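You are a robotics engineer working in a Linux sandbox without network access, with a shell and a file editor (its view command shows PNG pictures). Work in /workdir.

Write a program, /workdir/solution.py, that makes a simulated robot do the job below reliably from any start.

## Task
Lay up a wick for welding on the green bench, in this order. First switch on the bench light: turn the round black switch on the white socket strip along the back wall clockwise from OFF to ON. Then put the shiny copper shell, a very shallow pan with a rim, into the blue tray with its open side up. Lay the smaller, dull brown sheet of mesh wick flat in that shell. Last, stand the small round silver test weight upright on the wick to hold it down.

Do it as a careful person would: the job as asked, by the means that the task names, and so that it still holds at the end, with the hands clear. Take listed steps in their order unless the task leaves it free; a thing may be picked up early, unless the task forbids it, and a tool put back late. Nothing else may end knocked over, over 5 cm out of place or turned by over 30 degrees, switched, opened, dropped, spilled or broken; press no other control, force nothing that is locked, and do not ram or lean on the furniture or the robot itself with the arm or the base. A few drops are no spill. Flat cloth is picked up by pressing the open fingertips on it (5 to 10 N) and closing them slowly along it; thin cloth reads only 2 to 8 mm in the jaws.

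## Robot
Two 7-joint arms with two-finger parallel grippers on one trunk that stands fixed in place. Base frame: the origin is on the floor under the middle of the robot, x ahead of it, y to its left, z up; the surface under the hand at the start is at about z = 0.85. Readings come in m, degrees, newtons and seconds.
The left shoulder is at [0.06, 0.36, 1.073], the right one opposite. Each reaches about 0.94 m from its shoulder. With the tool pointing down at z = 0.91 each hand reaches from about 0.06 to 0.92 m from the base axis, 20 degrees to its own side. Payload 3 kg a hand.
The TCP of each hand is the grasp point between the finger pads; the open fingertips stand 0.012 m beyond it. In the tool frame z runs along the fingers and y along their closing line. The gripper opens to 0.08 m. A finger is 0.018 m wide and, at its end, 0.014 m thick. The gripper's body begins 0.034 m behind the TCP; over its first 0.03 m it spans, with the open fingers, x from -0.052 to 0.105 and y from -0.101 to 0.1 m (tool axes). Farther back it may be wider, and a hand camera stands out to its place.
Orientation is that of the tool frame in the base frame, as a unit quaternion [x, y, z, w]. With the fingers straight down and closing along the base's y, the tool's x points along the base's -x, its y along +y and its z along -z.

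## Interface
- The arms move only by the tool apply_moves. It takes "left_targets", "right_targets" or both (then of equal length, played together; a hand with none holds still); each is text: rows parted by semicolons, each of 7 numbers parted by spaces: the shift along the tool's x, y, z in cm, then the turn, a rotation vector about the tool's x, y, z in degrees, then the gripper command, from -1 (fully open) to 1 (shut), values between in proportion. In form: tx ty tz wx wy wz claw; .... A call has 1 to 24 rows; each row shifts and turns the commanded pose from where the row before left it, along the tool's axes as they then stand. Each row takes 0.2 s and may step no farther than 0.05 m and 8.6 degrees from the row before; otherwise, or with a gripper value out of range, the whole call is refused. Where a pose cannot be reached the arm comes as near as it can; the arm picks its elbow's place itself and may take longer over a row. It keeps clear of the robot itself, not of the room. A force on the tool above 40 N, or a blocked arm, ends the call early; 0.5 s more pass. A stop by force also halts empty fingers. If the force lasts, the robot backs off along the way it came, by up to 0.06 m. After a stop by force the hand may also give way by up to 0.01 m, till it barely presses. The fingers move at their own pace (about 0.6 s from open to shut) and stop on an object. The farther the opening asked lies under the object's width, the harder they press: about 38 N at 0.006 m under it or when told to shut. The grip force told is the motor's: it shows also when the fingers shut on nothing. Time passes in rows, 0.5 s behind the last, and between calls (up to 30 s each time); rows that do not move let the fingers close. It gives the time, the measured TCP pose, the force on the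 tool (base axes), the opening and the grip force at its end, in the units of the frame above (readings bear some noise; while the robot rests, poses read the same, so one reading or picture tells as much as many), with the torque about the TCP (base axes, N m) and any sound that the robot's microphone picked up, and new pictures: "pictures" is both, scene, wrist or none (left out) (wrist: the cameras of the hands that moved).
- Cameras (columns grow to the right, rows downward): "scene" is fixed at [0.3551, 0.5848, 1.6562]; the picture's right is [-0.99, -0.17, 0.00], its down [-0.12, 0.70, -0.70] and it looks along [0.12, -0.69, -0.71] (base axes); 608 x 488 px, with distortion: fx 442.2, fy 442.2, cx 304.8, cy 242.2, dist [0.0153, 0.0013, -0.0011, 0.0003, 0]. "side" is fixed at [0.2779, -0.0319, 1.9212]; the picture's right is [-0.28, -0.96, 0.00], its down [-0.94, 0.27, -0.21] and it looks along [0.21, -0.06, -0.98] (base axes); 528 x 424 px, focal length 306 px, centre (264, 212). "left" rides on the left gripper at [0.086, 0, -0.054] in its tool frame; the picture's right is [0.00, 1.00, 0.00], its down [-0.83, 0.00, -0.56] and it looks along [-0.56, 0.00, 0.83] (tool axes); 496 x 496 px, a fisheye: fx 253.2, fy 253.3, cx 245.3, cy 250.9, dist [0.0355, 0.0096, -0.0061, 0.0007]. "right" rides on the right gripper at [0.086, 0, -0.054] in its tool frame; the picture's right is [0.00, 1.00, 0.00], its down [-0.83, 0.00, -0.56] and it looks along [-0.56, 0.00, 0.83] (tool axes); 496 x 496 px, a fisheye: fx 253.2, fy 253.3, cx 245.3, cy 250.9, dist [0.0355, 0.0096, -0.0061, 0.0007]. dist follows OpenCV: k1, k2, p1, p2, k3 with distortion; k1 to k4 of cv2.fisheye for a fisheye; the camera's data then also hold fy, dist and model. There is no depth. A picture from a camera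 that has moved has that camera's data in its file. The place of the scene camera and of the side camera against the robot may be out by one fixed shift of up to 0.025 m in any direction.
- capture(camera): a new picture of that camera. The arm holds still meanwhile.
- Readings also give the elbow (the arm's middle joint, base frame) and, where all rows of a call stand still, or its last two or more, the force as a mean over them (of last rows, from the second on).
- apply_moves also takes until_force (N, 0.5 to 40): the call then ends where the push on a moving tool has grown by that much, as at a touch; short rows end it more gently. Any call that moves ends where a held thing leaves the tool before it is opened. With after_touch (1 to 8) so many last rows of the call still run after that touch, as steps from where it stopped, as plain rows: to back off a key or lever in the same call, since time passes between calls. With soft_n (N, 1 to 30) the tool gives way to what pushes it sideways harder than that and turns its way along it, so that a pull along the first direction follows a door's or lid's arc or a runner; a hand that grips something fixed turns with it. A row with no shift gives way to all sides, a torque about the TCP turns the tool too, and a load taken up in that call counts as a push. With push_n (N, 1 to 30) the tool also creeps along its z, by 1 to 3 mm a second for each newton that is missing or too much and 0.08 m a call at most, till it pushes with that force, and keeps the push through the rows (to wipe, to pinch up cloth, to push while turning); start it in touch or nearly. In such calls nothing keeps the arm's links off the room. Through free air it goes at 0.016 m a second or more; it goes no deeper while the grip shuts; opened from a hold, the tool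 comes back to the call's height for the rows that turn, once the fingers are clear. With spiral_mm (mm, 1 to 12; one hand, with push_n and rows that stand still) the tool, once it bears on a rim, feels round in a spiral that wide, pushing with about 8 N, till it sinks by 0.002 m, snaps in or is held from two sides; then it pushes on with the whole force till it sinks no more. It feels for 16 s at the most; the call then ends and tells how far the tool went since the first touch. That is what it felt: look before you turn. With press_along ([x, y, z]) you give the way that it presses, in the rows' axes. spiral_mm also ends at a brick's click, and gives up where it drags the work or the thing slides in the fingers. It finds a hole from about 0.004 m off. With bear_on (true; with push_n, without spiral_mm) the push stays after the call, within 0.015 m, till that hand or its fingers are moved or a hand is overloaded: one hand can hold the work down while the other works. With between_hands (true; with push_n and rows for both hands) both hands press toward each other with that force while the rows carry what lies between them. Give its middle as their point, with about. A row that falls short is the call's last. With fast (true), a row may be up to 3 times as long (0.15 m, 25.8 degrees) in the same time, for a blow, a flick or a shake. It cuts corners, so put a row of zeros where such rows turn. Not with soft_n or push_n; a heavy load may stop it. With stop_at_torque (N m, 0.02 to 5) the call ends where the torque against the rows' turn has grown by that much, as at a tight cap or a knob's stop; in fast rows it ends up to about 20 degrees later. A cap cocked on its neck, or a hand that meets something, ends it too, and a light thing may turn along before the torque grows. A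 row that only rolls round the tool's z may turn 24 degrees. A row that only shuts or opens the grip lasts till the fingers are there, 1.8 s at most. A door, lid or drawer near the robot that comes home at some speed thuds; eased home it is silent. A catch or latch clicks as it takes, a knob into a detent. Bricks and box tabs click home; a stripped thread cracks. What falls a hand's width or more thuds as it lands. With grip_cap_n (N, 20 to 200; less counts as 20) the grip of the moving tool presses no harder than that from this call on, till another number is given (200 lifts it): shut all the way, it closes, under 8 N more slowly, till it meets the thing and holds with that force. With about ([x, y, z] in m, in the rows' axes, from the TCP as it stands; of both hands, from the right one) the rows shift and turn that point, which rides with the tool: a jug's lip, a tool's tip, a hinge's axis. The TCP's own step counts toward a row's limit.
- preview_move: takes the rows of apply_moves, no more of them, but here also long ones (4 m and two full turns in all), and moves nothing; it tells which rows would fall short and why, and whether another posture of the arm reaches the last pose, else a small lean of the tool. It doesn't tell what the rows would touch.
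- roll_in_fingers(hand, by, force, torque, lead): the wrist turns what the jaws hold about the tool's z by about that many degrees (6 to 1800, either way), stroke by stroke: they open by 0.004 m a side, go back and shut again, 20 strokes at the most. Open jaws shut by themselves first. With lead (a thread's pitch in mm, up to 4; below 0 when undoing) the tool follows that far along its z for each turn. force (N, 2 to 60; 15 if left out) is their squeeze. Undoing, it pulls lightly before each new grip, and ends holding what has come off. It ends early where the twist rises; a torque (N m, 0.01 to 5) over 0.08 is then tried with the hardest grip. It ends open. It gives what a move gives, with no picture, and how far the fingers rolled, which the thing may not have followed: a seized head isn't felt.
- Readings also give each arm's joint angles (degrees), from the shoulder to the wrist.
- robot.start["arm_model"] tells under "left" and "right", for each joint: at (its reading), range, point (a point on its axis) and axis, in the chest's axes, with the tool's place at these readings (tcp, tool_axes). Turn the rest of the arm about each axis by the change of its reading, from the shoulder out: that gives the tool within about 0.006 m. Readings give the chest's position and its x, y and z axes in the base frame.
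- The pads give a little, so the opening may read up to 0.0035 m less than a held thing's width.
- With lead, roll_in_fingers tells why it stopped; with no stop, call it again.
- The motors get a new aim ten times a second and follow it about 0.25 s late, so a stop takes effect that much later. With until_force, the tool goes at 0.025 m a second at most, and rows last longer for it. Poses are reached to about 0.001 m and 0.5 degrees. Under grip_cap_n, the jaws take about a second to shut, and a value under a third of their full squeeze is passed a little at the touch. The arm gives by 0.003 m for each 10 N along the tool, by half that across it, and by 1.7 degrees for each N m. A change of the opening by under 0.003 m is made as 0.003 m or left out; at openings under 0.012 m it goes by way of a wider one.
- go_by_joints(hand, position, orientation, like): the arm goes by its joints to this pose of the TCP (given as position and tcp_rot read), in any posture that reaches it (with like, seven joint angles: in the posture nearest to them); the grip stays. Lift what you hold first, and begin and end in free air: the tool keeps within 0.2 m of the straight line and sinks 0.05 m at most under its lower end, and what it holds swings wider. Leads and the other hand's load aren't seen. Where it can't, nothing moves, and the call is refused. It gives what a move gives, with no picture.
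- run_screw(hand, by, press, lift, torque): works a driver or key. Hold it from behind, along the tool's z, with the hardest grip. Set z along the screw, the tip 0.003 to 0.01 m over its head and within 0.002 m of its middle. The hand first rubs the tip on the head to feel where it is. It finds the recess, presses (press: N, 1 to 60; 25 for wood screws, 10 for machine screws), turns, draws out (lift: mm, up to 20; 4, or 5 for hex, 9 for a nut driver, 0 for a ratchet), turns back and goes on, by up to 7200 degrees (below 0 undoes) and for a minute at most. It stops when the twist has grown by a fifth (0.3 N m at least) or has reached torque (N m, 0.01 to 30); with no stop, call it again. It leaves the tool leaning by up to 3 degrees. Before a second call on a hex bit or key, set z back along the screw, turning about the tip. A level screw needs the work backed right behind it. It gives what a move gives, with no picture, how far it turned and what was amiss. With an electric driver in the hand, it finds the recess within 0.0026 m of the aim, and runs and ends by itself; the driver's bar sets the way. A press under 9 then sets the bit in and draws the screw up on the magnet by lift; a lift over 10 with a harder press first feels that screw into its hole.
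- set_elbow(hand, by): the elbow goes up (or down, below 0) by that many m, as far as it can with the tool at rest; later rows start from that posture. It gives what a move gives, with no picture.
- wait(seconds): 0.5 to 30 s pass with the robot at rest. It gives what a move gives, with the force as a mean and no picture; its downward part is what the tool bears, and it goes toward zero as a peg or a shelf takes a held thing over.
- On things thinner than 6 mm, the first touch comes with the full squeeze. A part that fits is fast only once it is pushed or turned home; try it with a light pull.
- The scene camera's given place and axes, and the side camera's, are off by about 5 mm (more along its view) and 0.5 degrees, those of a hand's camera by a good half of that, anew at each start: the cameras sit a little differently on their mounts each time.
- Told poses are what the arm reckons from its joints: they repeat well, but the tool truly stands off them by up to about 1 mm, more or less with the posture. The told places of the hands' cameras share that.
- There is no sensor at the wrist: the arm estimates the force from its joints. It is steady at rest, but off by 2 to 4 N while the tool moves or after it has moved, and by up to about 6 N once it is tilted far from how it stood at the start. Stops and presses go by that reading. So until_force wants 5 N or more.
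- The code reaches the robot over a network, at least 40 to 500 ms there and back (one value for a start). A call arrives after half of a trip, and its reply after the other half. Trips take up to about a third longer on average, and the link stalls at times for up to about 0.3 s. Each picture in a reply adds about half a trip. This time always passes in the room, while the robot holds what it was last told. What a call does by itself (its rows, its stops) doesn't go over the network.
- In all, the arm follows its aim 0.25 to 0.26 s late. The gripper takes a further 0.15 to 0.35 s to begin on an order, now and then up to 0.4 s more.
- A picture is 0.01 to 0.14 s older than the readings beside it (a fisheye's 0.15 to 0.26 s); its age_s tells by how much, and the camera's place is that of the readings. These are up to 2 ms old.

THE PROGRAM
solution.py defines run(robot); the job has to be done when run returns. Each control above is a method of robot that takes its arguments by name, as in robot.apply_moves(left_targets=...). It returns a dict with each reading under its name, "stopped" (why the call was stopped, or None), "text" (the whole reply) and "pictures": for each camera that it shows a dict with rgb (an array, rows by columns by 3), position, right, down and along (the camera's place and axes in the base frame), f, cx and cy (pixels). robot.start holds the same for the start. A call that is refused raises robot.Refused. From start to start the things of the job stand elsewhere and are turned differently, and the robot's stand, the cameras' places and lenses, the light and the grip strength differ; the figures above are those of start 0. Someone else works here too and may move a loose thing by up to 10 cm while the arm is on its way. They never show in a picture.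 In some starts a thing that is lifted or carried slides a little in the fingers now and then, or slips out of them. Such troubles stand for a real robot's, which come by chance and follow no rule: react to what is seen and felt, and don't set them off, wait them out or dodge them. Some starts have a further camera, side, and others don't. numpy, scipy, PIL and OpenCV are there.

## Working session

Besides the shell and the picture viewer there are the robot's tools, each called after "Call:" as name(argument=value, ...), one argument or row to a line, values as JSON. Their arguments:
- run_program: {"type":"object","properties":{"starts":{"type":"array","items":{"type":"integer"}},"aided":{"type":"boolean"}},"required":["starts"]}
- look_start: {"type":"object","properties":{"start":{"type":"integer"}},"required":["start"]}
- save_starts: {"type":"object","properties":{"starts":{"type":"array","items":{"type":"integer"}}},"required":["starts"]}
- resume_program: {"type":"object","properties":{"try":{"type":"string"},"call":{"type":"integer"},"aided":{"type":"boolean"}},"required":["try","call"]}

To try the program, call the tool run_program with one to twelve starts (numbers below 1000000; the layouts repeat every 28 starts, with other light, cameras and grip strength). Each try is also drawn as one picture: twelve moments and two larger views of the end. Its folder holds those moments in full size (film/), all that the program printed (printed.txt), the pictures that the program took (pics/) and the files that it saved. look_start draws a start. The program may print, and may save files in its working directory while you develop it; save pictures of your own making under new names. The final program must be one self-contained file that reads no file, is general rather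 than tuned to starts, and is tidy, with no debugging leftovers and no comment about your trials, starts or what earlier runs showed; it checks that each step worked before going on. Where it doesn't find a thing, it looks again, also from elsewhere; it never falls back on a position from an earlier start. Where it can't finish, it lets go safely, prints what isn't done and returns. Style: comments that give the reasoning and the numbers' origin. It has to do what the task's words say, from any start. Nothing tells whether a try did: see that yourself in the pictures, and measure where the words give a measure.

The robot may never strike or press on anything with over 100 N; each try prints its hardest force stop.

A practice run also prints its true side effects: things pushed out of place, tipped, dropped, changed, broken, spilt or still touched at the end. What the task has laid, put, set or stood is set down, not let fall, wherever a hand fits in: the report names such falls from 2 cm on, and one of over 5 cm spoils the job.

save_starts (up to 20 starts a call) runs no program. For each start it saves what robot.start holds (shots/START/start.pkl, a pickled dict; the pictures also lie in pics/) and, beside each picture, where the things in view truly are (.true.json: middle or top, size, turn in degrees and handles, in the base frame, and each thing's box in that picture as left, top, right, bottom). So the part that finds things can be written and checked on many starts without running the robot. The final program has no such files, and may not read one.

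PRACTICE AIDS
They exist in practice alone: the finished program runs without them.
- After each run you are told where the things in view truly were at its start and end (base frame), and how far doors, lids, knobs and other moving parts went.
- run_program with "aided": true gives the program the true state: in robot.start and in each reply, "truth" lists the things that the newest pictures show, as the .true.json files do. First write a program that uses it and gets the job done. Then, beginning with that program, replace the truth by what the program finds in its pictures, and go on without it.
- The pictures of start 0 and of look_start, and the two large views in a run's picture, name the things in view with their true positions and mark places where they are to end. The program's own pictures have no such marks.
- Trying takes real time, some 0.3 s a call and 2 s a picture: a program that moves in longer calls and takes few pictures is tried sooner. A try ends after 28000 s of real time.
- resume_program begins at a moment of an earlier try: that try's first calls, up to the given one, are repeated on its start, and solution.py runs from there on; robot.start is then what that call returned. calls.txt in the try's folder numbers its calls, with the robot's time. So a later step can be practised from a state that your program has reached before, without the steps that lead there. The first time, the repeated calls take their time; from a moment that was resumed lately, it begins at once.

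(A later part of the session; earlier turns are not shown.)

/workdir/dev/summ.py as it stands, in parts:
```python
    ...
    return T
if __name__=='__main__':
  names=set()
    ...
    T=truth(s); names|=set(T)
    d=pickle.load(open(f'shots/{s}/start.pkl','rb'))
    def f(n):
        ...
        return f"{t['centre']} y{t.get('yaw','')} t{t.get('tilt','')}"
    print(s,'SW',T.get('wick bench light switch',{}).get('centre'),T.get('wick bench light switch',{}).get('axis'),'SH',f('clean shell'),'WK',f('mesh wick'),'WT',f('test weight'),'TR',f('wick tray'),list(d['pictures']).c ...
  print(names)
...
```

```bash
cd /workdir && cat > dev/mont.py <<'E'
import sys,pickle,cv2,numpy as np
def mont(ims,cols,path,scale=1):
    h=max(i.shape[0] for i in ims); w=max(i.shape[1] for i in ims)
    rows=(len(ims)+cols-1)//cols
    M=np.zeros((rows*h,cols*w,3),np.uint8)
    for k,i in enumerate(ims):
        M[k//cols*h:k//cols*h+i.shape[0],k%cols*w:k%cols*w+i.shape[1]]=i
    if scale!=1: M=cv2.resize(M,None,fx=scale,fy=scale,interpolation=cv2.INTER_AREA if scale<1 else cv2.INTER_CUBIC)
    cv2.imwrite(path,M[:,:,::-1])
if __name__=='__main__':
    cam=sys.argv[1]; a,b=int(sys.argv[2]),int(sys.argv[3])
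    ims=[]
    for s in range(a,b):
        d=pickle.load(open(f'shots/{s}/start.pkl','rb'))
        im=d['pictures'][cam]['rgb'].copy()
        cv2.putText(im,str(s),(5,25),0,0.9,(255,255,0),2)
        ims.append(im)
    mont(ims,4,f'dev/m_{cam}.png',float(sys.argv[4]) if len(sys.argv)>4 else 1)
E
python3 dev/mont.py right 0 12; python3 dev/mont.py side 0 12
```

```text
(no output)
```

View /workdir/dev/m_right.png

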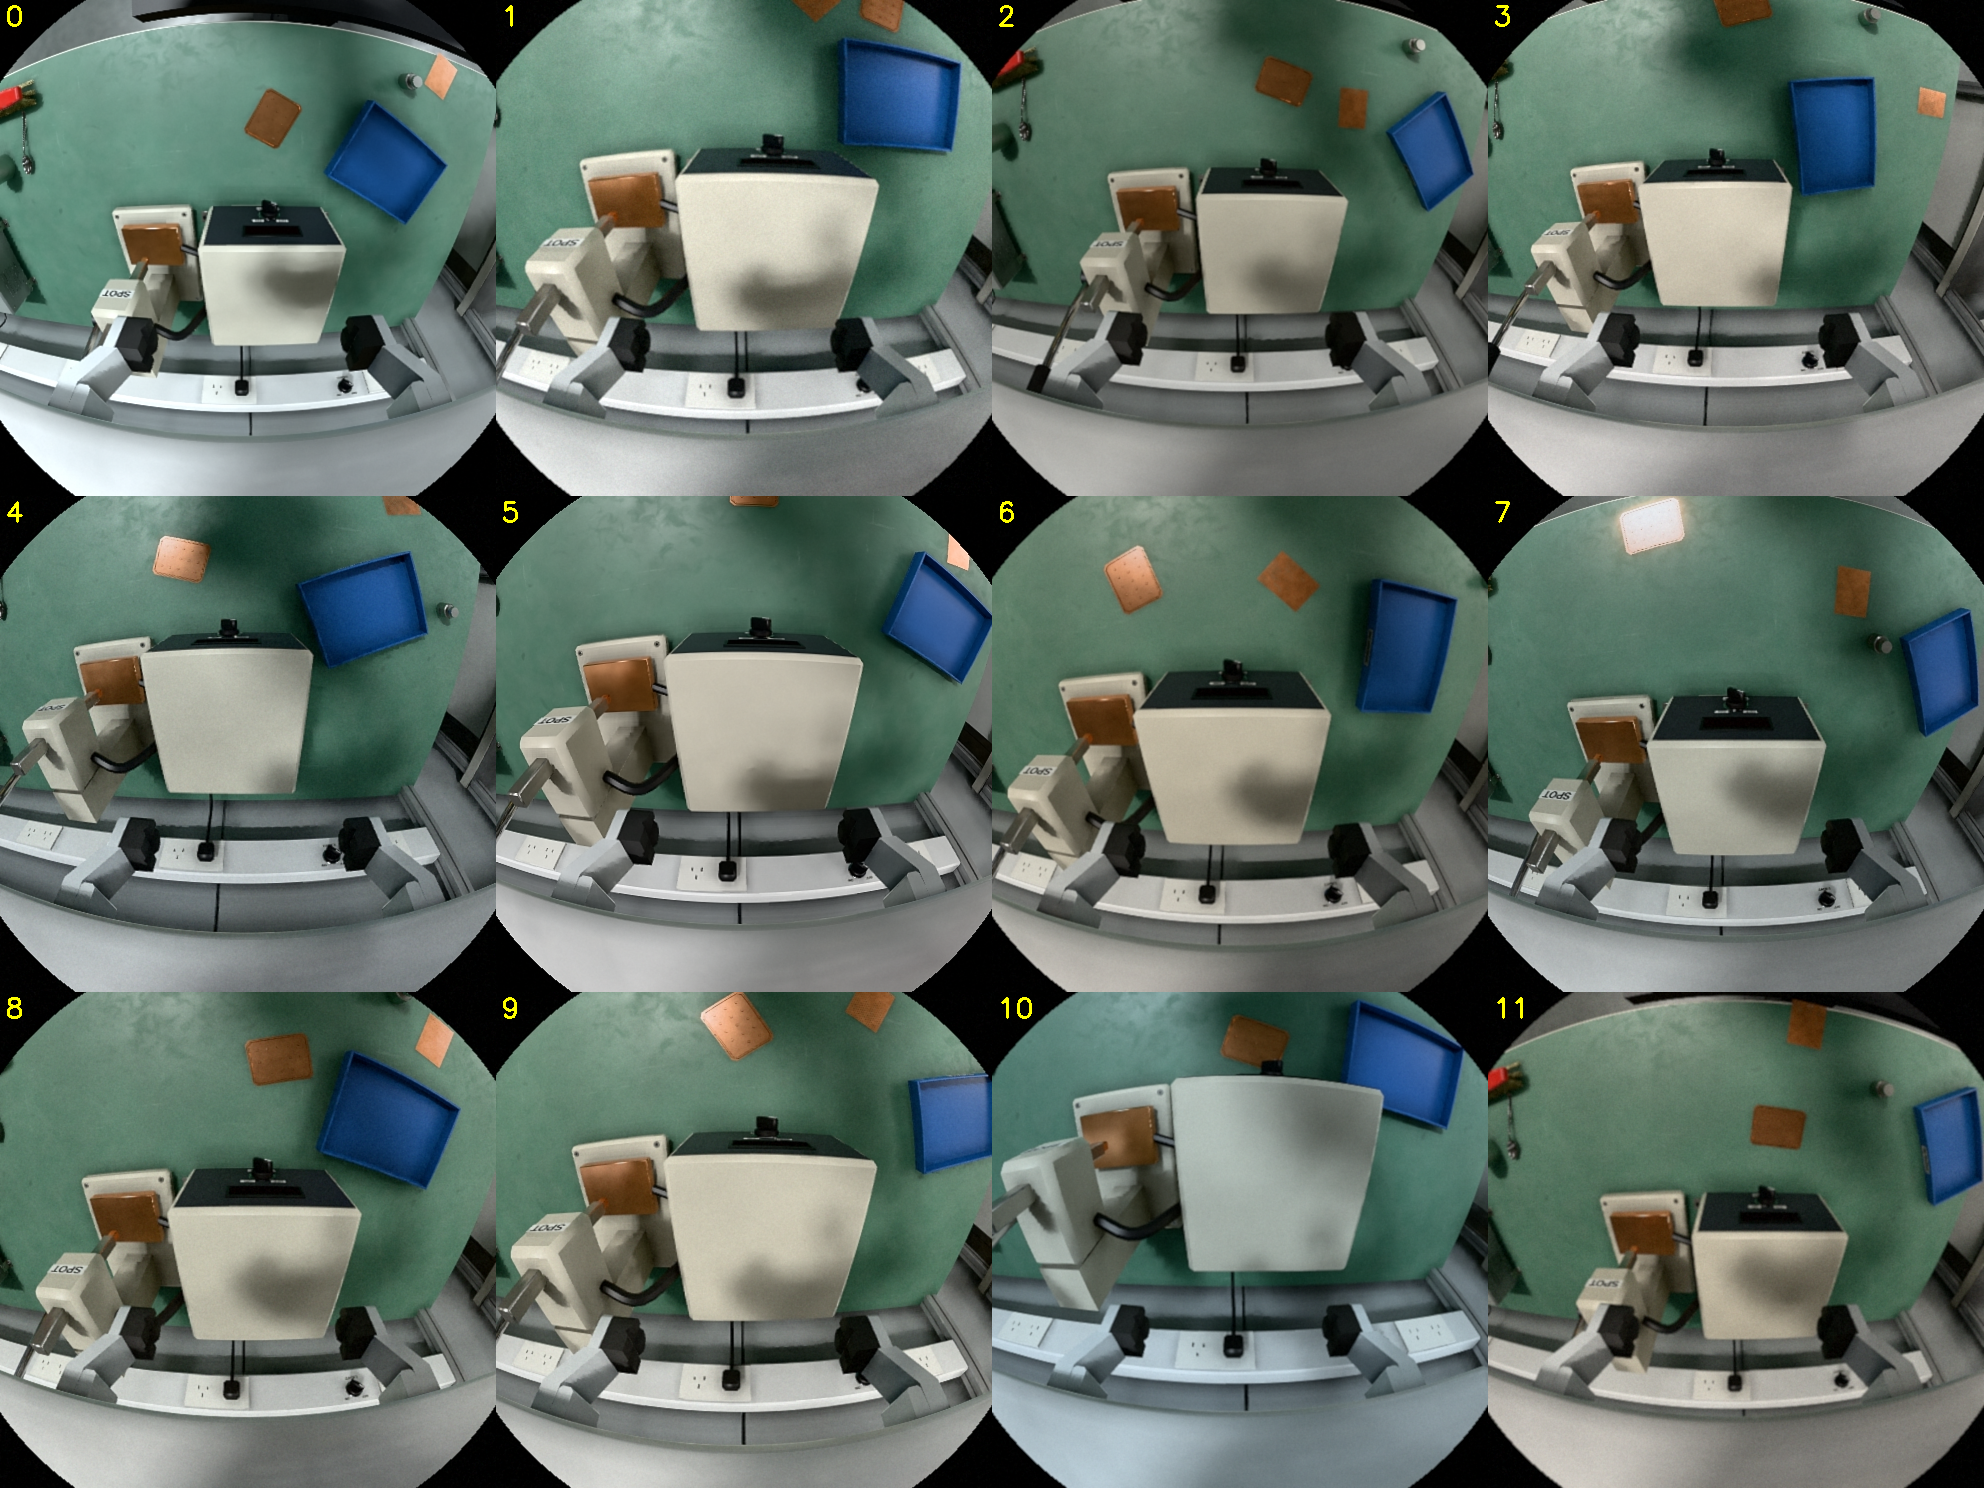

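View /workdir/dev/m_side.png

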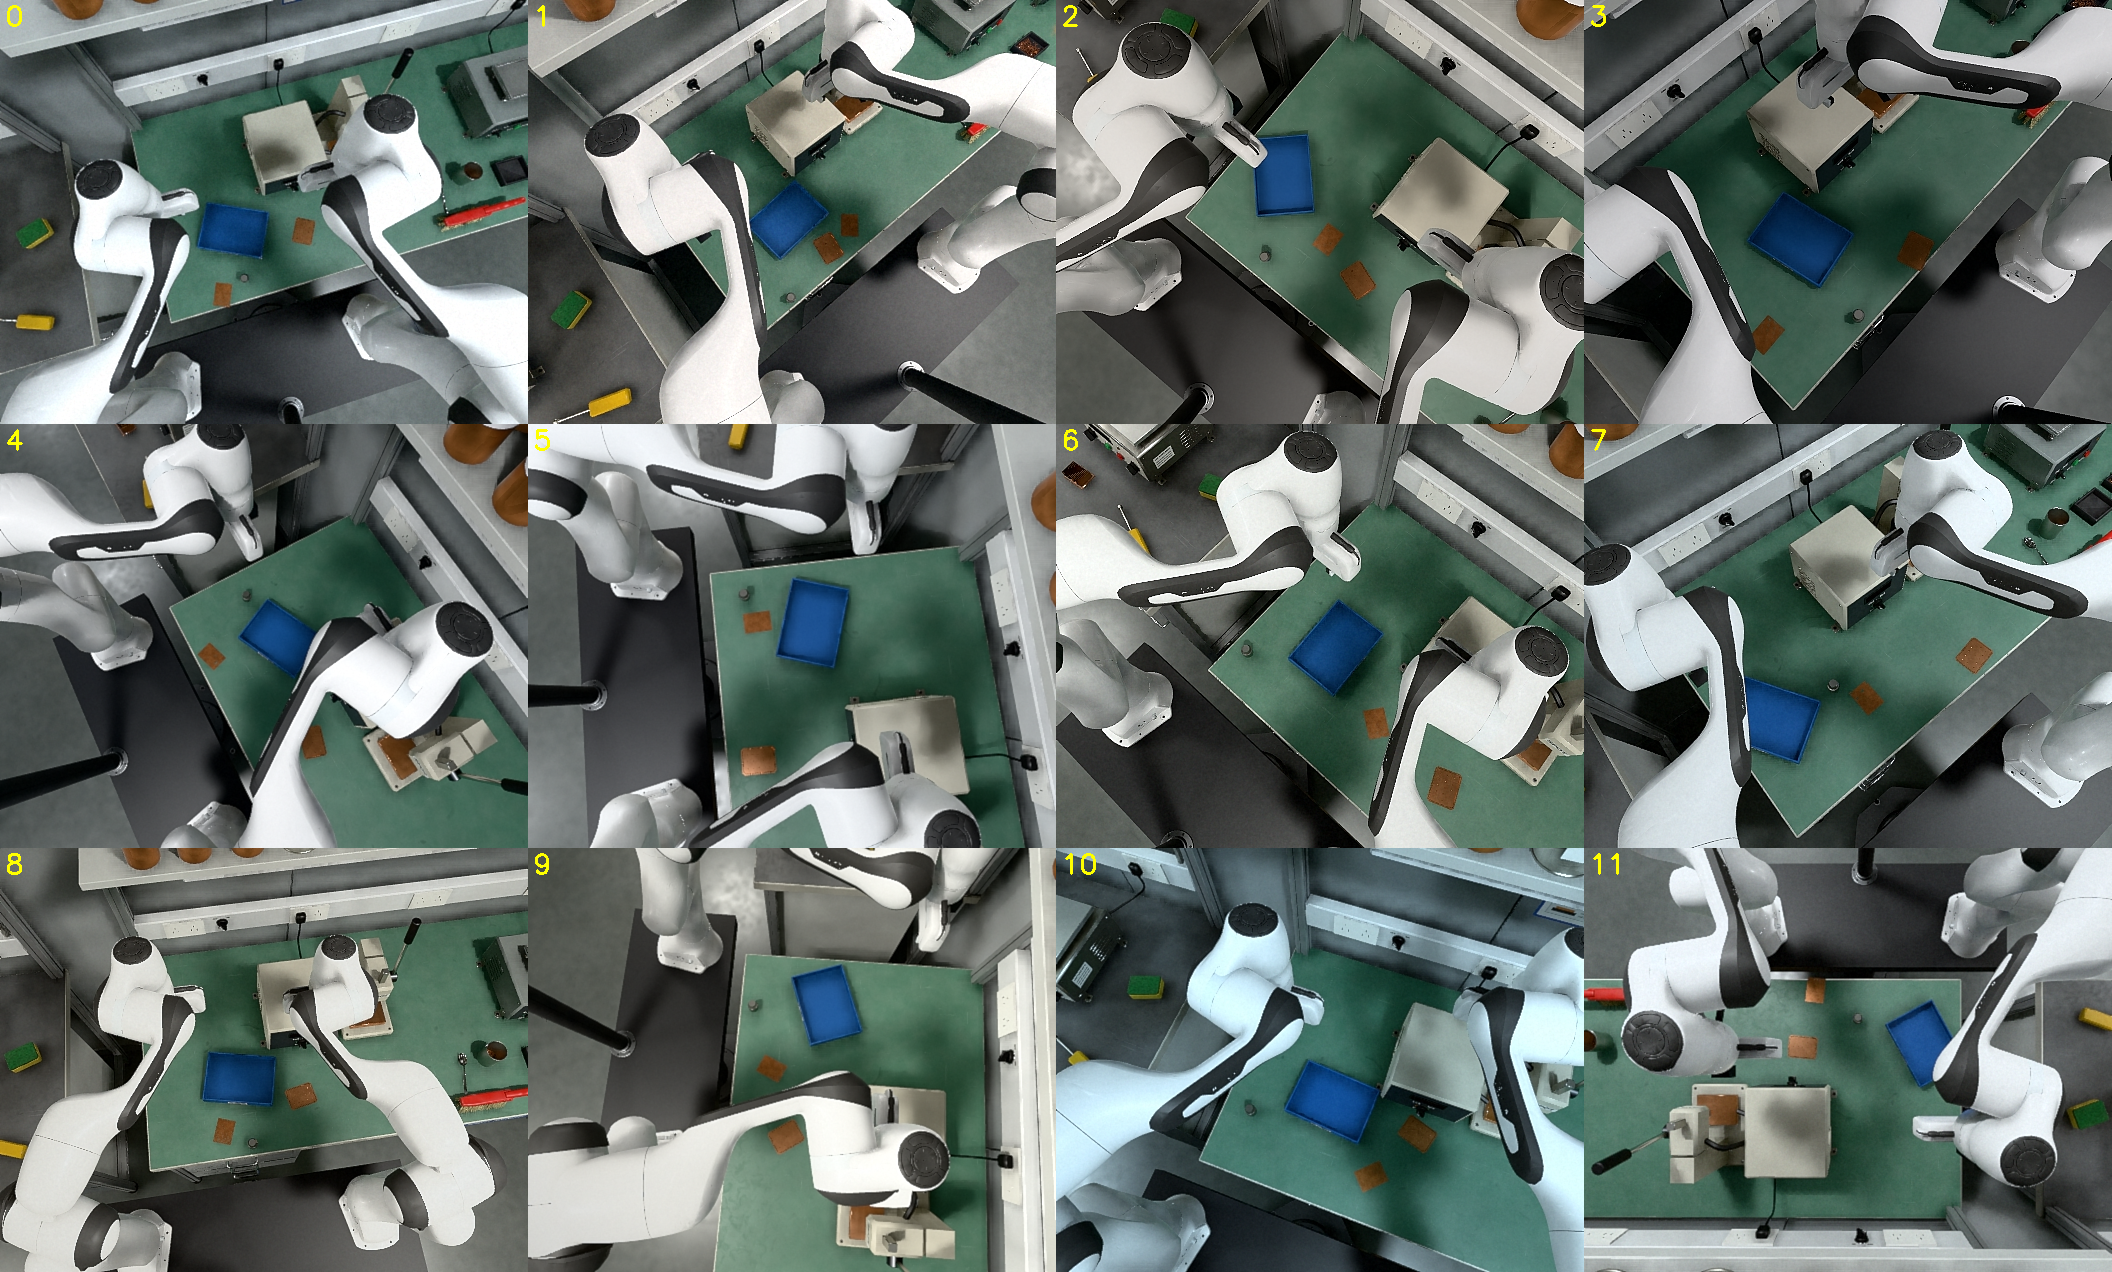

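```bash
cd /workdir && python3 dev/mont.py scene 0 12 0.85; python3 dev/mont.py left 0 12; grep -h -o '{"name": "\(mesh roll\|powder can\)[^}]*}' shots/*/pics/*.true.json | head
```

```text
{"name": "mesh roll", "centre": [0.76, 0.12, 1.6], "size": [0.069, 0.069, 0.16], "yaw": -91.0, "tilt": 0, "foot_top_z": [1.52, 1.68]}
{"name": "mesh roll", "centre": [0.76, 0.12, 1.6], "size": [0.069, 0.069, 0.16], "yaw": -91.0, "tilt": 0, "foot_top_z": [1.52, 1.68]}
{"name": "mesh roll", "centre": [0.76, 0.12, 1.6], "size": [0.069, 0.069, 0.16], "yaw": -91.0, "tilt": 0, "foot_top_z": [1.52, 1.68], "box": [35, -6, 97, 41]}
{"name": "mesh roll", "centre": [0.76, 0.12, 1.6], "size": [0.069, 0.069, 0.16], "yaw": -91.0, "tilt": 0, "foot_top_z": [1.52, 1.68], "box": [34, 0, 88, 22]}
{"name": "powder can", "centre": [0.764, -0.149, 1.574], "size": [0.082, 0.082, 0.109], "yaw": -88.0, "tilt": 0, "foot_top_z": [1.52, 1.629]}
{"name": "mesh roll", "centre": [0.76, -0.041, 1.6], "size": [0.069, 0.069, 0.16], "yaw": -87.0, "tilt": 0, "foot_top_z": [1.52, 1.68]}
{"name": "powder can", "centre": [0.764, -0.149, 1.574], "size": [0.082, 0.082, 0.109], "yaw": -88.0, "tilt": 0, "foot_top_z": [1.52, 1.629]}
{"name": "mesh roll", "centre": [0.76, -0.041, 1.6], "size": [0.069, 0.069, 0.16], "yaw": -87.0, "tilt": 0, "foot_top_z": [1.52, 1.68]}
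{"name": "powder can", "centre": [0.764, -0.149, 1.574], "size": [0.082, 0.082, 0.109], "yaw": -88.0, "tilt": 0, "foot_top_z": [1.52, 1.629]}
{"name": "mesh roll", "centre": [0.76, -0.041, 1.6], "size": [0.069, 0.069, 0.16], "yaw": -87.0, "tilt": 0, "foot_top_z": [1.52, 1.68]}
```

View /workdir/dev/m_scene.png

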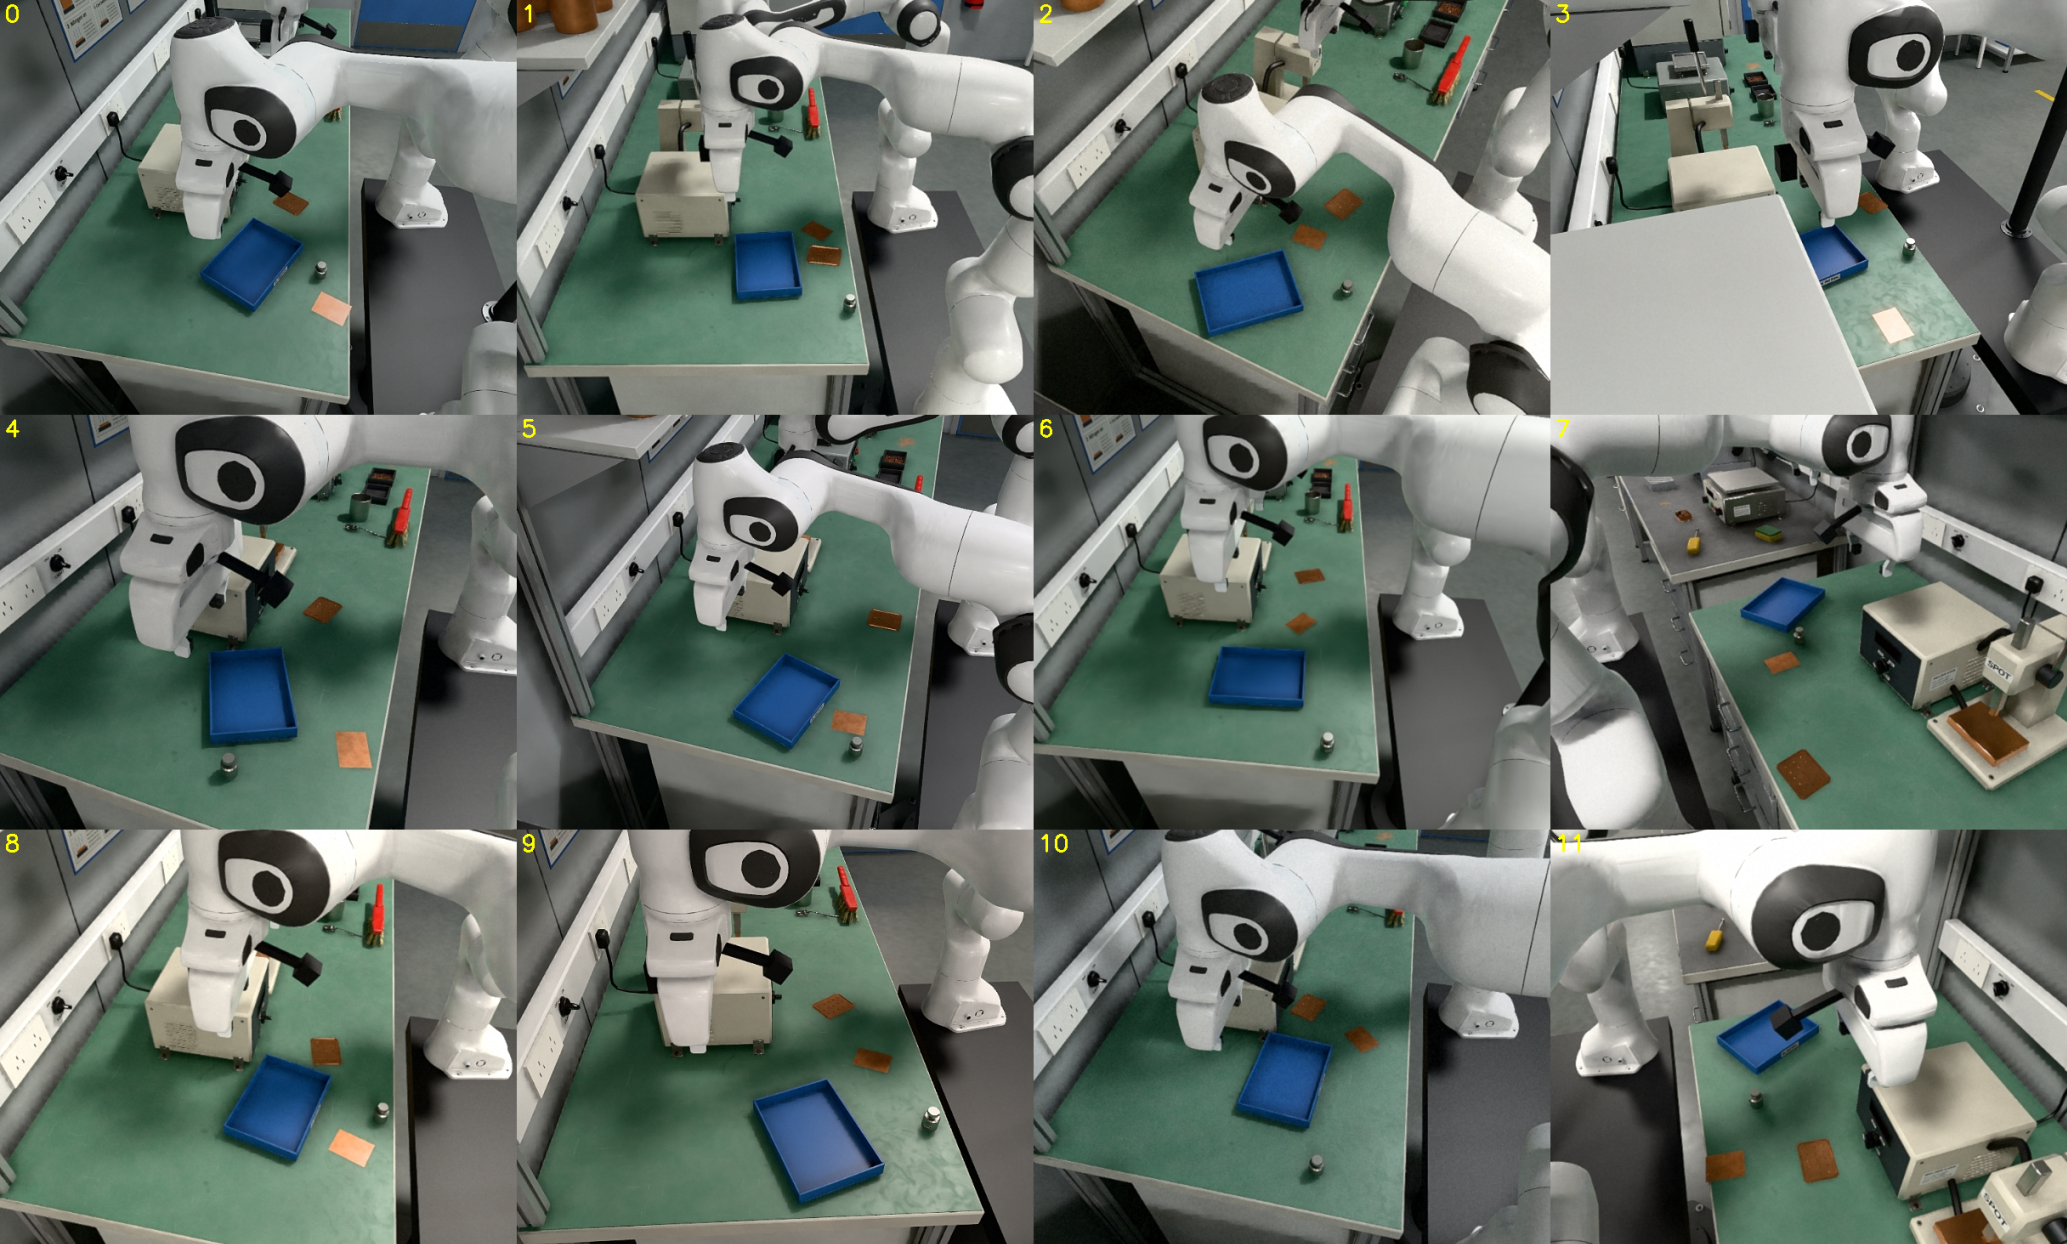

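View /workdir/dev/m_left.png

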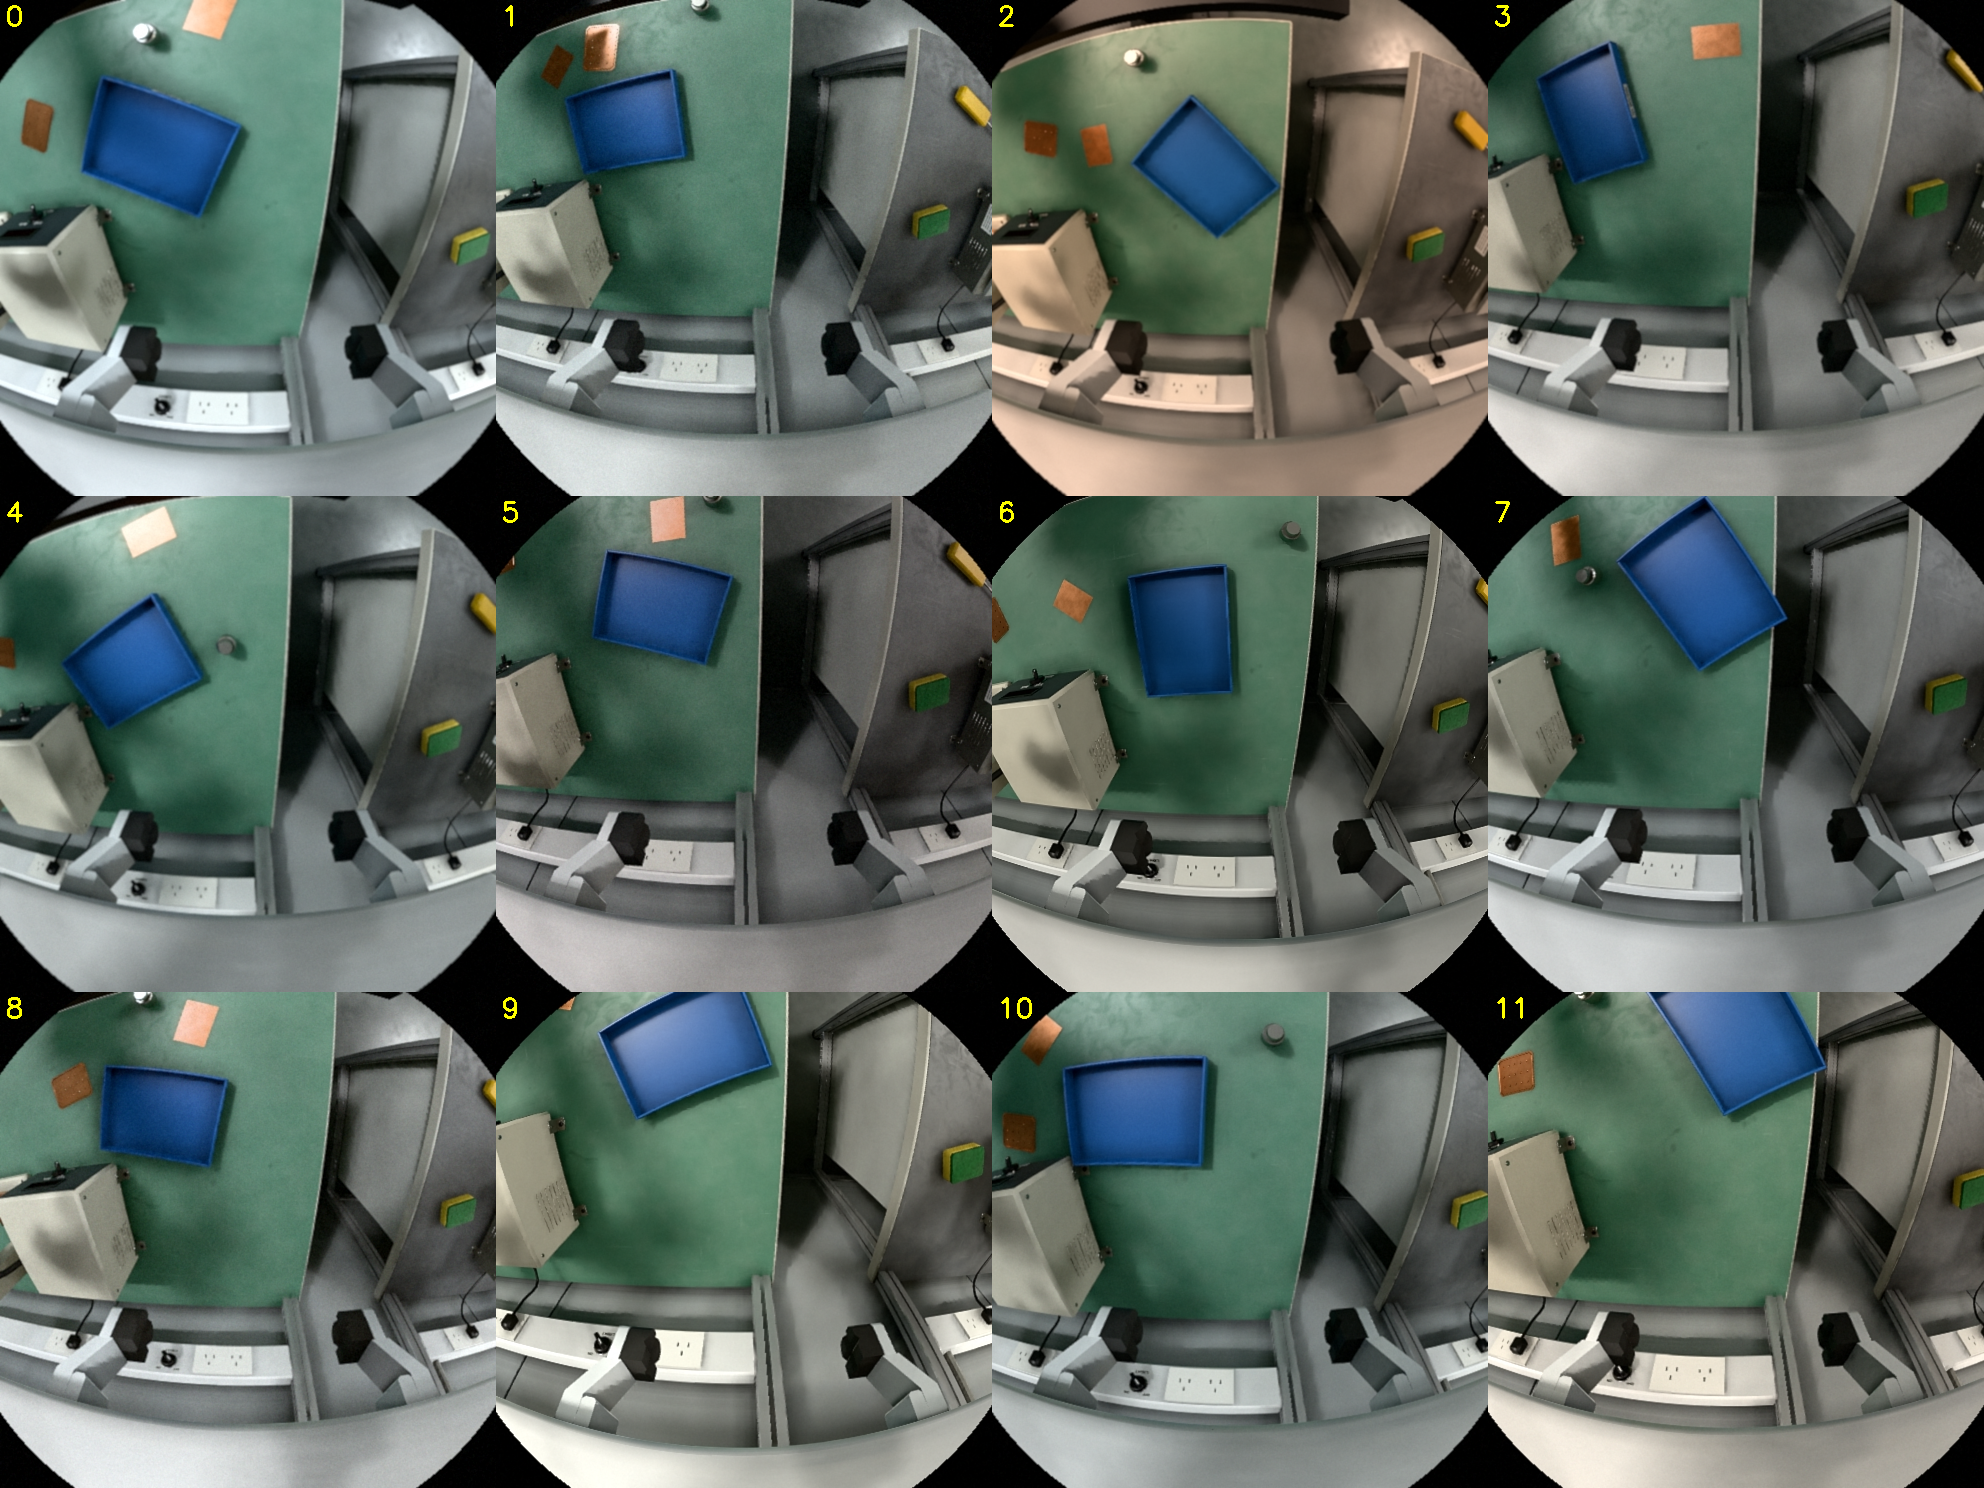

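```bash
cd /workdir && cat > dev/lib0.py <<'E'
import numpy as np, cv2, pickle, os, sys
from scipy.spatial.transform import Rotation as Rot
np.set_printoptions(precision=4,suppress=True,linewidth=160)
def down(yaw):
    return Rot.from_euler('z',yaw,degrees=True).as_matrix()@np.diag([-1.,1,-1])
def rot(axis,deg):
    axis=np.array(axis,float); return Rot.from_rotvec(axis/np.linalg.norm(axis)*np.radians(deg)).as_matrix()
def claw(w): return float(np.clip(1-2*w/0.08,-1,1))
class A:
    def __init__(s,robot,h):
        s.r=robot;s.h=h;s.last=robot.start;s.g=-1. if robot.start[h+'_gripper_width']>0.075 else 1.
    def up(s,r): s.last=r; return r
    @property
    def p(s): return np.array(s.last[s.h+'_position'])
    @property
    def R(s): return Rot.from_quat(s.last[s.h+'_tcp_rot']).as_matrix()
    @property
    def F(s): return np.array(s.last[s.h+'_ft_force'])
    @property
    def w(s): return s.last[s.h+'_gripper_width']
    def rows(s,p,R,step=0.045,ang=8.0,g=None,n=None,p0=None,R0=None):
        p0=s.p if p0 is None else p0; R0=s.R if R0 is None else R0
        g=s.g if g is None else g
        rv=Rot.from_matrix(R0.T@R).as_rotvec()
        n=n or max(1,int(np.ceil(max(np.linalg.norm(p-p0)/step,np.degrees(np.linalg.norm(rv))/ang))))
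        out=[]
        for k in range(n):
            Rk=R0@Rot.from_rotvec(rv*k/n).as_matrix()
            out.append(list(Rk.T@(p-p0)/n*100)+list(np.degrees(rv)/n)+[g])
        return out
    def send(s,rows,**kw):
        for i in range(0,len(rows),24):
            t='; '.join(' '.join(f'{v:.4f}' for v in r) for r in rows[i:i+24])
            k=dict(kw)
            if i+24<len(rows): k.pop('pictures',None)
            r=s.up(s.r.apply_moves(**{s.h+'_targets':t},**k))
            if r['stopped']: break
        s.g=rows[-1][6]
        return r
    def go(s,p,R=None,step=0.045,ang=8.0,g=None,n=None,**kw):
        p=np.array(p,float); R=s.R if R is None else R
        r=s.send(s.rows(p,R,step,ang,g,n),**kw)
        s.say('go',f'err {(s.p-p)*1000}')
        return r
    def grip(s,g,n=1,**kw):
        r=s.send([[0]*6+[g]]*n,**kw); s.say('grip'); return r
    def say(s,tag,x=''):
        print(f"{s.last['clock']:.1f} {s.h} {tag} p {s.p} F {s.F} w {s.w} gf {s.last[s.h+'_gripper_force']} q {s.last[s.h+'_joint angles']} stop {s.last['stopped']} {x}")
    def preview(s,p,R):
        rv=np.degrees(Rot.from_matrix(s.R.T@R).as_rotvec())
        t=' '.join(f'{v:.3f}' for v in list(s.R.T@(np.array(p)-s.p)*100)+list(rv)+[s.g])
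        return s.r.preview_move(**{s.h+'_targets':t})
def T(r,name):
    for t in r.get('truth',[]):
        if t['name']==name and 'centre' in t: return t
def ptruth(r,names=('mesh wick','clean shell','test weight')):
    for n in names:
        t=T(r,n)
        if t: print('    ',{k:v for k,v in t.items() if k!='box'})
E
cat > dev/e1.py <<'E'
def run(robot):
    print(os.getcwd(), os.listdir('.'), os.path.exists('/workdir/dev'), sys.version)
    print([m for m in dir(robot) if not m.startswith('_')])
    print(robot.start['truth'])
    w=T(robot.start,'mesh wick'); c=np.array(w['centre']); yaw=w['yaw']
    yaw=(yaw+90)%180-90
    a=A(robot,'right')
    R=down(yaw)
    r=a.go(c+[0,0,0.12],R,pictures='both'); print(r['text']); ptruth(r)
    r=a.go(c+[0,0,0.03],R,g=claw(0.036),pictures='both'); ptruth(r)
    r=a.go(c+[0,0,0.005],R,step=0.005,until_force=6); print(r['text'])
    r=a.send([[0]*6+[a.g]]*5,push_n=7,pictures='both'); print(r['text']); ptruth(r)
    r=a.send([[0]*6+[claw(x)] for x in np.linspace(0.036,0,16)],push_n=7,pictures='both'); print(r['text']); ptruth(r)
    r=a.go(c+[0,0,0.06],R,pictures='both'); ptruth(r)
E
cat dev/lib0.py dev/e1.py > solution.py
```

```text
(no output)
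```

Call:
run_program(
  starts=[2],
  aided=true,
)

```text
start 2: the program ran to its end; ended at 12 s after 6 calls; force stops 2, the hardest at 40 N; side effects: none; picture: runs/003_start2/film.png
truly, at the start (base frame, m): wick bench light switch middle [0.929, 0.03, 1.05], turned to 0.0 degrees (shut 0.0, open 90.0); clean shell middle [0.4, -0.141, 0.852], turned -108.0 degrees; wick tray top [0.496, 0.205, 0.854], turned 44.0 degrees; mesh wick middle [0.436, -0.006, 0.851], turned -177.0 degrees; test weight middle [0.291, 0.099, 0.872], turned 86.0 degrees; spot welder lever middle [0.673, -0.451, 1.172], turned to -0.0 degrees (shut 0.0, open 75.0); spot welder ram middle [0.635, -0.4, 1.049], slid to -0.0 (shut 0.0, open 0.04); spot welder power switch middle [0.548, -0.17, 0.91], turned to 0.0 degrees (shut 0.0, open 90.0); wick tray middle [0.496, 0.205, 0.864], turned 44.0 degrees; mesh roll middle [0.76, -0.042, 1.6], turned -87.0 degrees
truly, at the end (base frame, m): wick bench light switch middle [0.929, 0.03, 1.05], turned to 0.0 degrees (shut 0.0, open 90.0); clean shell middle [0.4, -0.141, 0.852], turned -108.0 degrees; wick tray top [0.496, 0.205, 0.854], turned 44.0 degrees; mesh wick middle [0.499, -0.029, 0.851], turned -175.0 degrees; test weight middle [0.291, 0.099, 0.872], turned 86.0 degrees; spot welder power switch middle [0.548, -0.17, 0.91], turned to 0.0 degrees (shut 0.0, open 90.0); wick tray middle [0.496, 0.205, 0.864], turned 44.0 degrees; wick bench shells drawer middle [0.437, 0.074, 0.638], slid to 0.0 (shut 0.0, open 0.384)
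truly, parts that move: wick bench light switch turns from 0 (shut) to 90 (open) degrees: 0 at the start, 0 to 0 on the way, 0 at the end; spot welder lever turns from 0 (shut) to 75 (open) degrees: -0 at the start, -0 to -0 on the way, -0 at the end; spot welder ram slides from 0 (shut) to 40 (open) mm: -0 at the start, -0 to -0 on the way, -0 at the end; spot welder power switch turns from 0 (shut) to 90 (open) degrees: 0 at the start, 0 to 0 on the way, 0 at the end; wick bench shells drawer slides from 0 (shut) to 384 (open) mm: 0 at the start, 0 to 0 on the way, 0 at the end; wick bench powder drawer slides from 0 (shut) to 384 (open) mm: 0 at the start, 0 to 0 on the way, 0 at the end
 'mesh wick', 'centre': [0.499, -0.029, 0.851], 'size': [0.076, 0.056, 0.001], 'yaw': -175.0, 'tilt': 0, 'foot_top_z': [0.85, 0.851]}
     {'name': 'clean shell', 'centre': [0.4, -0.141, 0.852], 'size': [0.09, 0.07, 0.004], 'yaw': -108.0, 'tilt': 0, 'foot_top_z': [0.85, 0.853]}
     {'name': 'test weight', 'centre': [0.291, 0.099, 0.872], 'size': [0.029, 0.029, 0.044], 'yaw': 86.0, 'tilt': 0, 'foot_top_z': [0.85, 0.894]}
clock: 10.2
left_position: [0.4513, 0.2596, 1.2525]
left_tcp_rot: [0.0, 1.0, 0.0, 0.0]
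left_ft_force: [-0.4, 1.0, -0.3]
left_mean force: [-0.21, 0.79, -0.34]
left_moment: [0.01, -0.1, 0.04]
left_gripper_width: 0.08
left_gripper_force: 0.0
left_joint angles: [5.4, -27.4, 6.8, 119.4, 3.1, 87.8, 11.3]
left_elbow: [-0.013, 0.357, 1.3909]
right_position: [0.4364, -0.006, 0.8622]
right_tcp_rot: [-0.027, 1.0, 0.0, 0.001]
right_ft_force: [-0.5, 0.8, 2.1]
right_mean force: [0.58, -1.72, 7.49]
right_moment: [-0.15, 0.09, -0.06]
right_gripper_width: 0.0076
right_gripper_force: 0.1
right_joint angles: [19.0, 16.4, 23.3, 134.1, -12.5, 31.4, 49.0]
right_elbow: [0.202, -0.2771, 1.3551]
right joints allow a turn about the tool's z of: [80.0, -290.0]
chest position: [0.0001, 0.0001, 1.0732]
chest axes: [[1.0, 0.0, 0.0], [0.0, 1.0, 0.0], [0.0, 0.0, 1.0]]
stops so far: 2, the hardest at 40 N
stopped in row 13 (right hand): the force on the tool passed its limit at 40 N (the readings are from after the stop); the commanded pose is now the measured one
     {'name': 'mesh wick', 'centre': [0.499, -0.029, 0.851], 'size': [0.076, 0.056, 0.001], 'yaw': -175.0, 'tilt': 0, 'foot_top_z': [0.85, 0.851]}
     {'name': 'clean shell', 'centre': [0.4, -0.141, 0.852], 'size': [0.09, 0.07, 0.004], 'yaw': -108.0, 'tilt': 0, 'foot_top_z': [0.85, 0.853]}
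     {'name': 'test weight', 'centre': [0.291, 0.099, 0.872], 'size': [0.029, 0.029, 0.044], 'yaw': 86.0, 'tilt': 0, 'foot_top_z': [0.85, 0.894]}
11.8 right go p [ 0.436  -0.0065  0.911 ] F [ 0.4 -0.7 -2.6] w 0.0 gf 20.6 q [17.4, 9.6, 25.6, 133.9, -7.0, 37.5, 45.2] stop None err [ 0.  -0.5  0. ]
     {'name': 'mesh wick', 'centre': [0.499, -0.029, 0.851], 'size': [0.076, 0.056, 0.001], 'yaw': -175.0, 'tilt': 0, 'foot_top_z': [0.85, 0.851]}
     {'name': 'clean shell', 'centre': [0.4, -0.141, 0.852], 'size': [0.09, 0.07, 0.004], 'yaw': -108.0, 'tilt': 0, 'foot_top_z': [0.85, 0.853]}
     {'name': 'test weight', 'centre': [0.291, 0.099, 0.872], 'size': [0.029, 0.029, 0.044], 'yaw': 86.0, 'tilt': 0, 'foot_top_z': [0.85, 0.894]}
```

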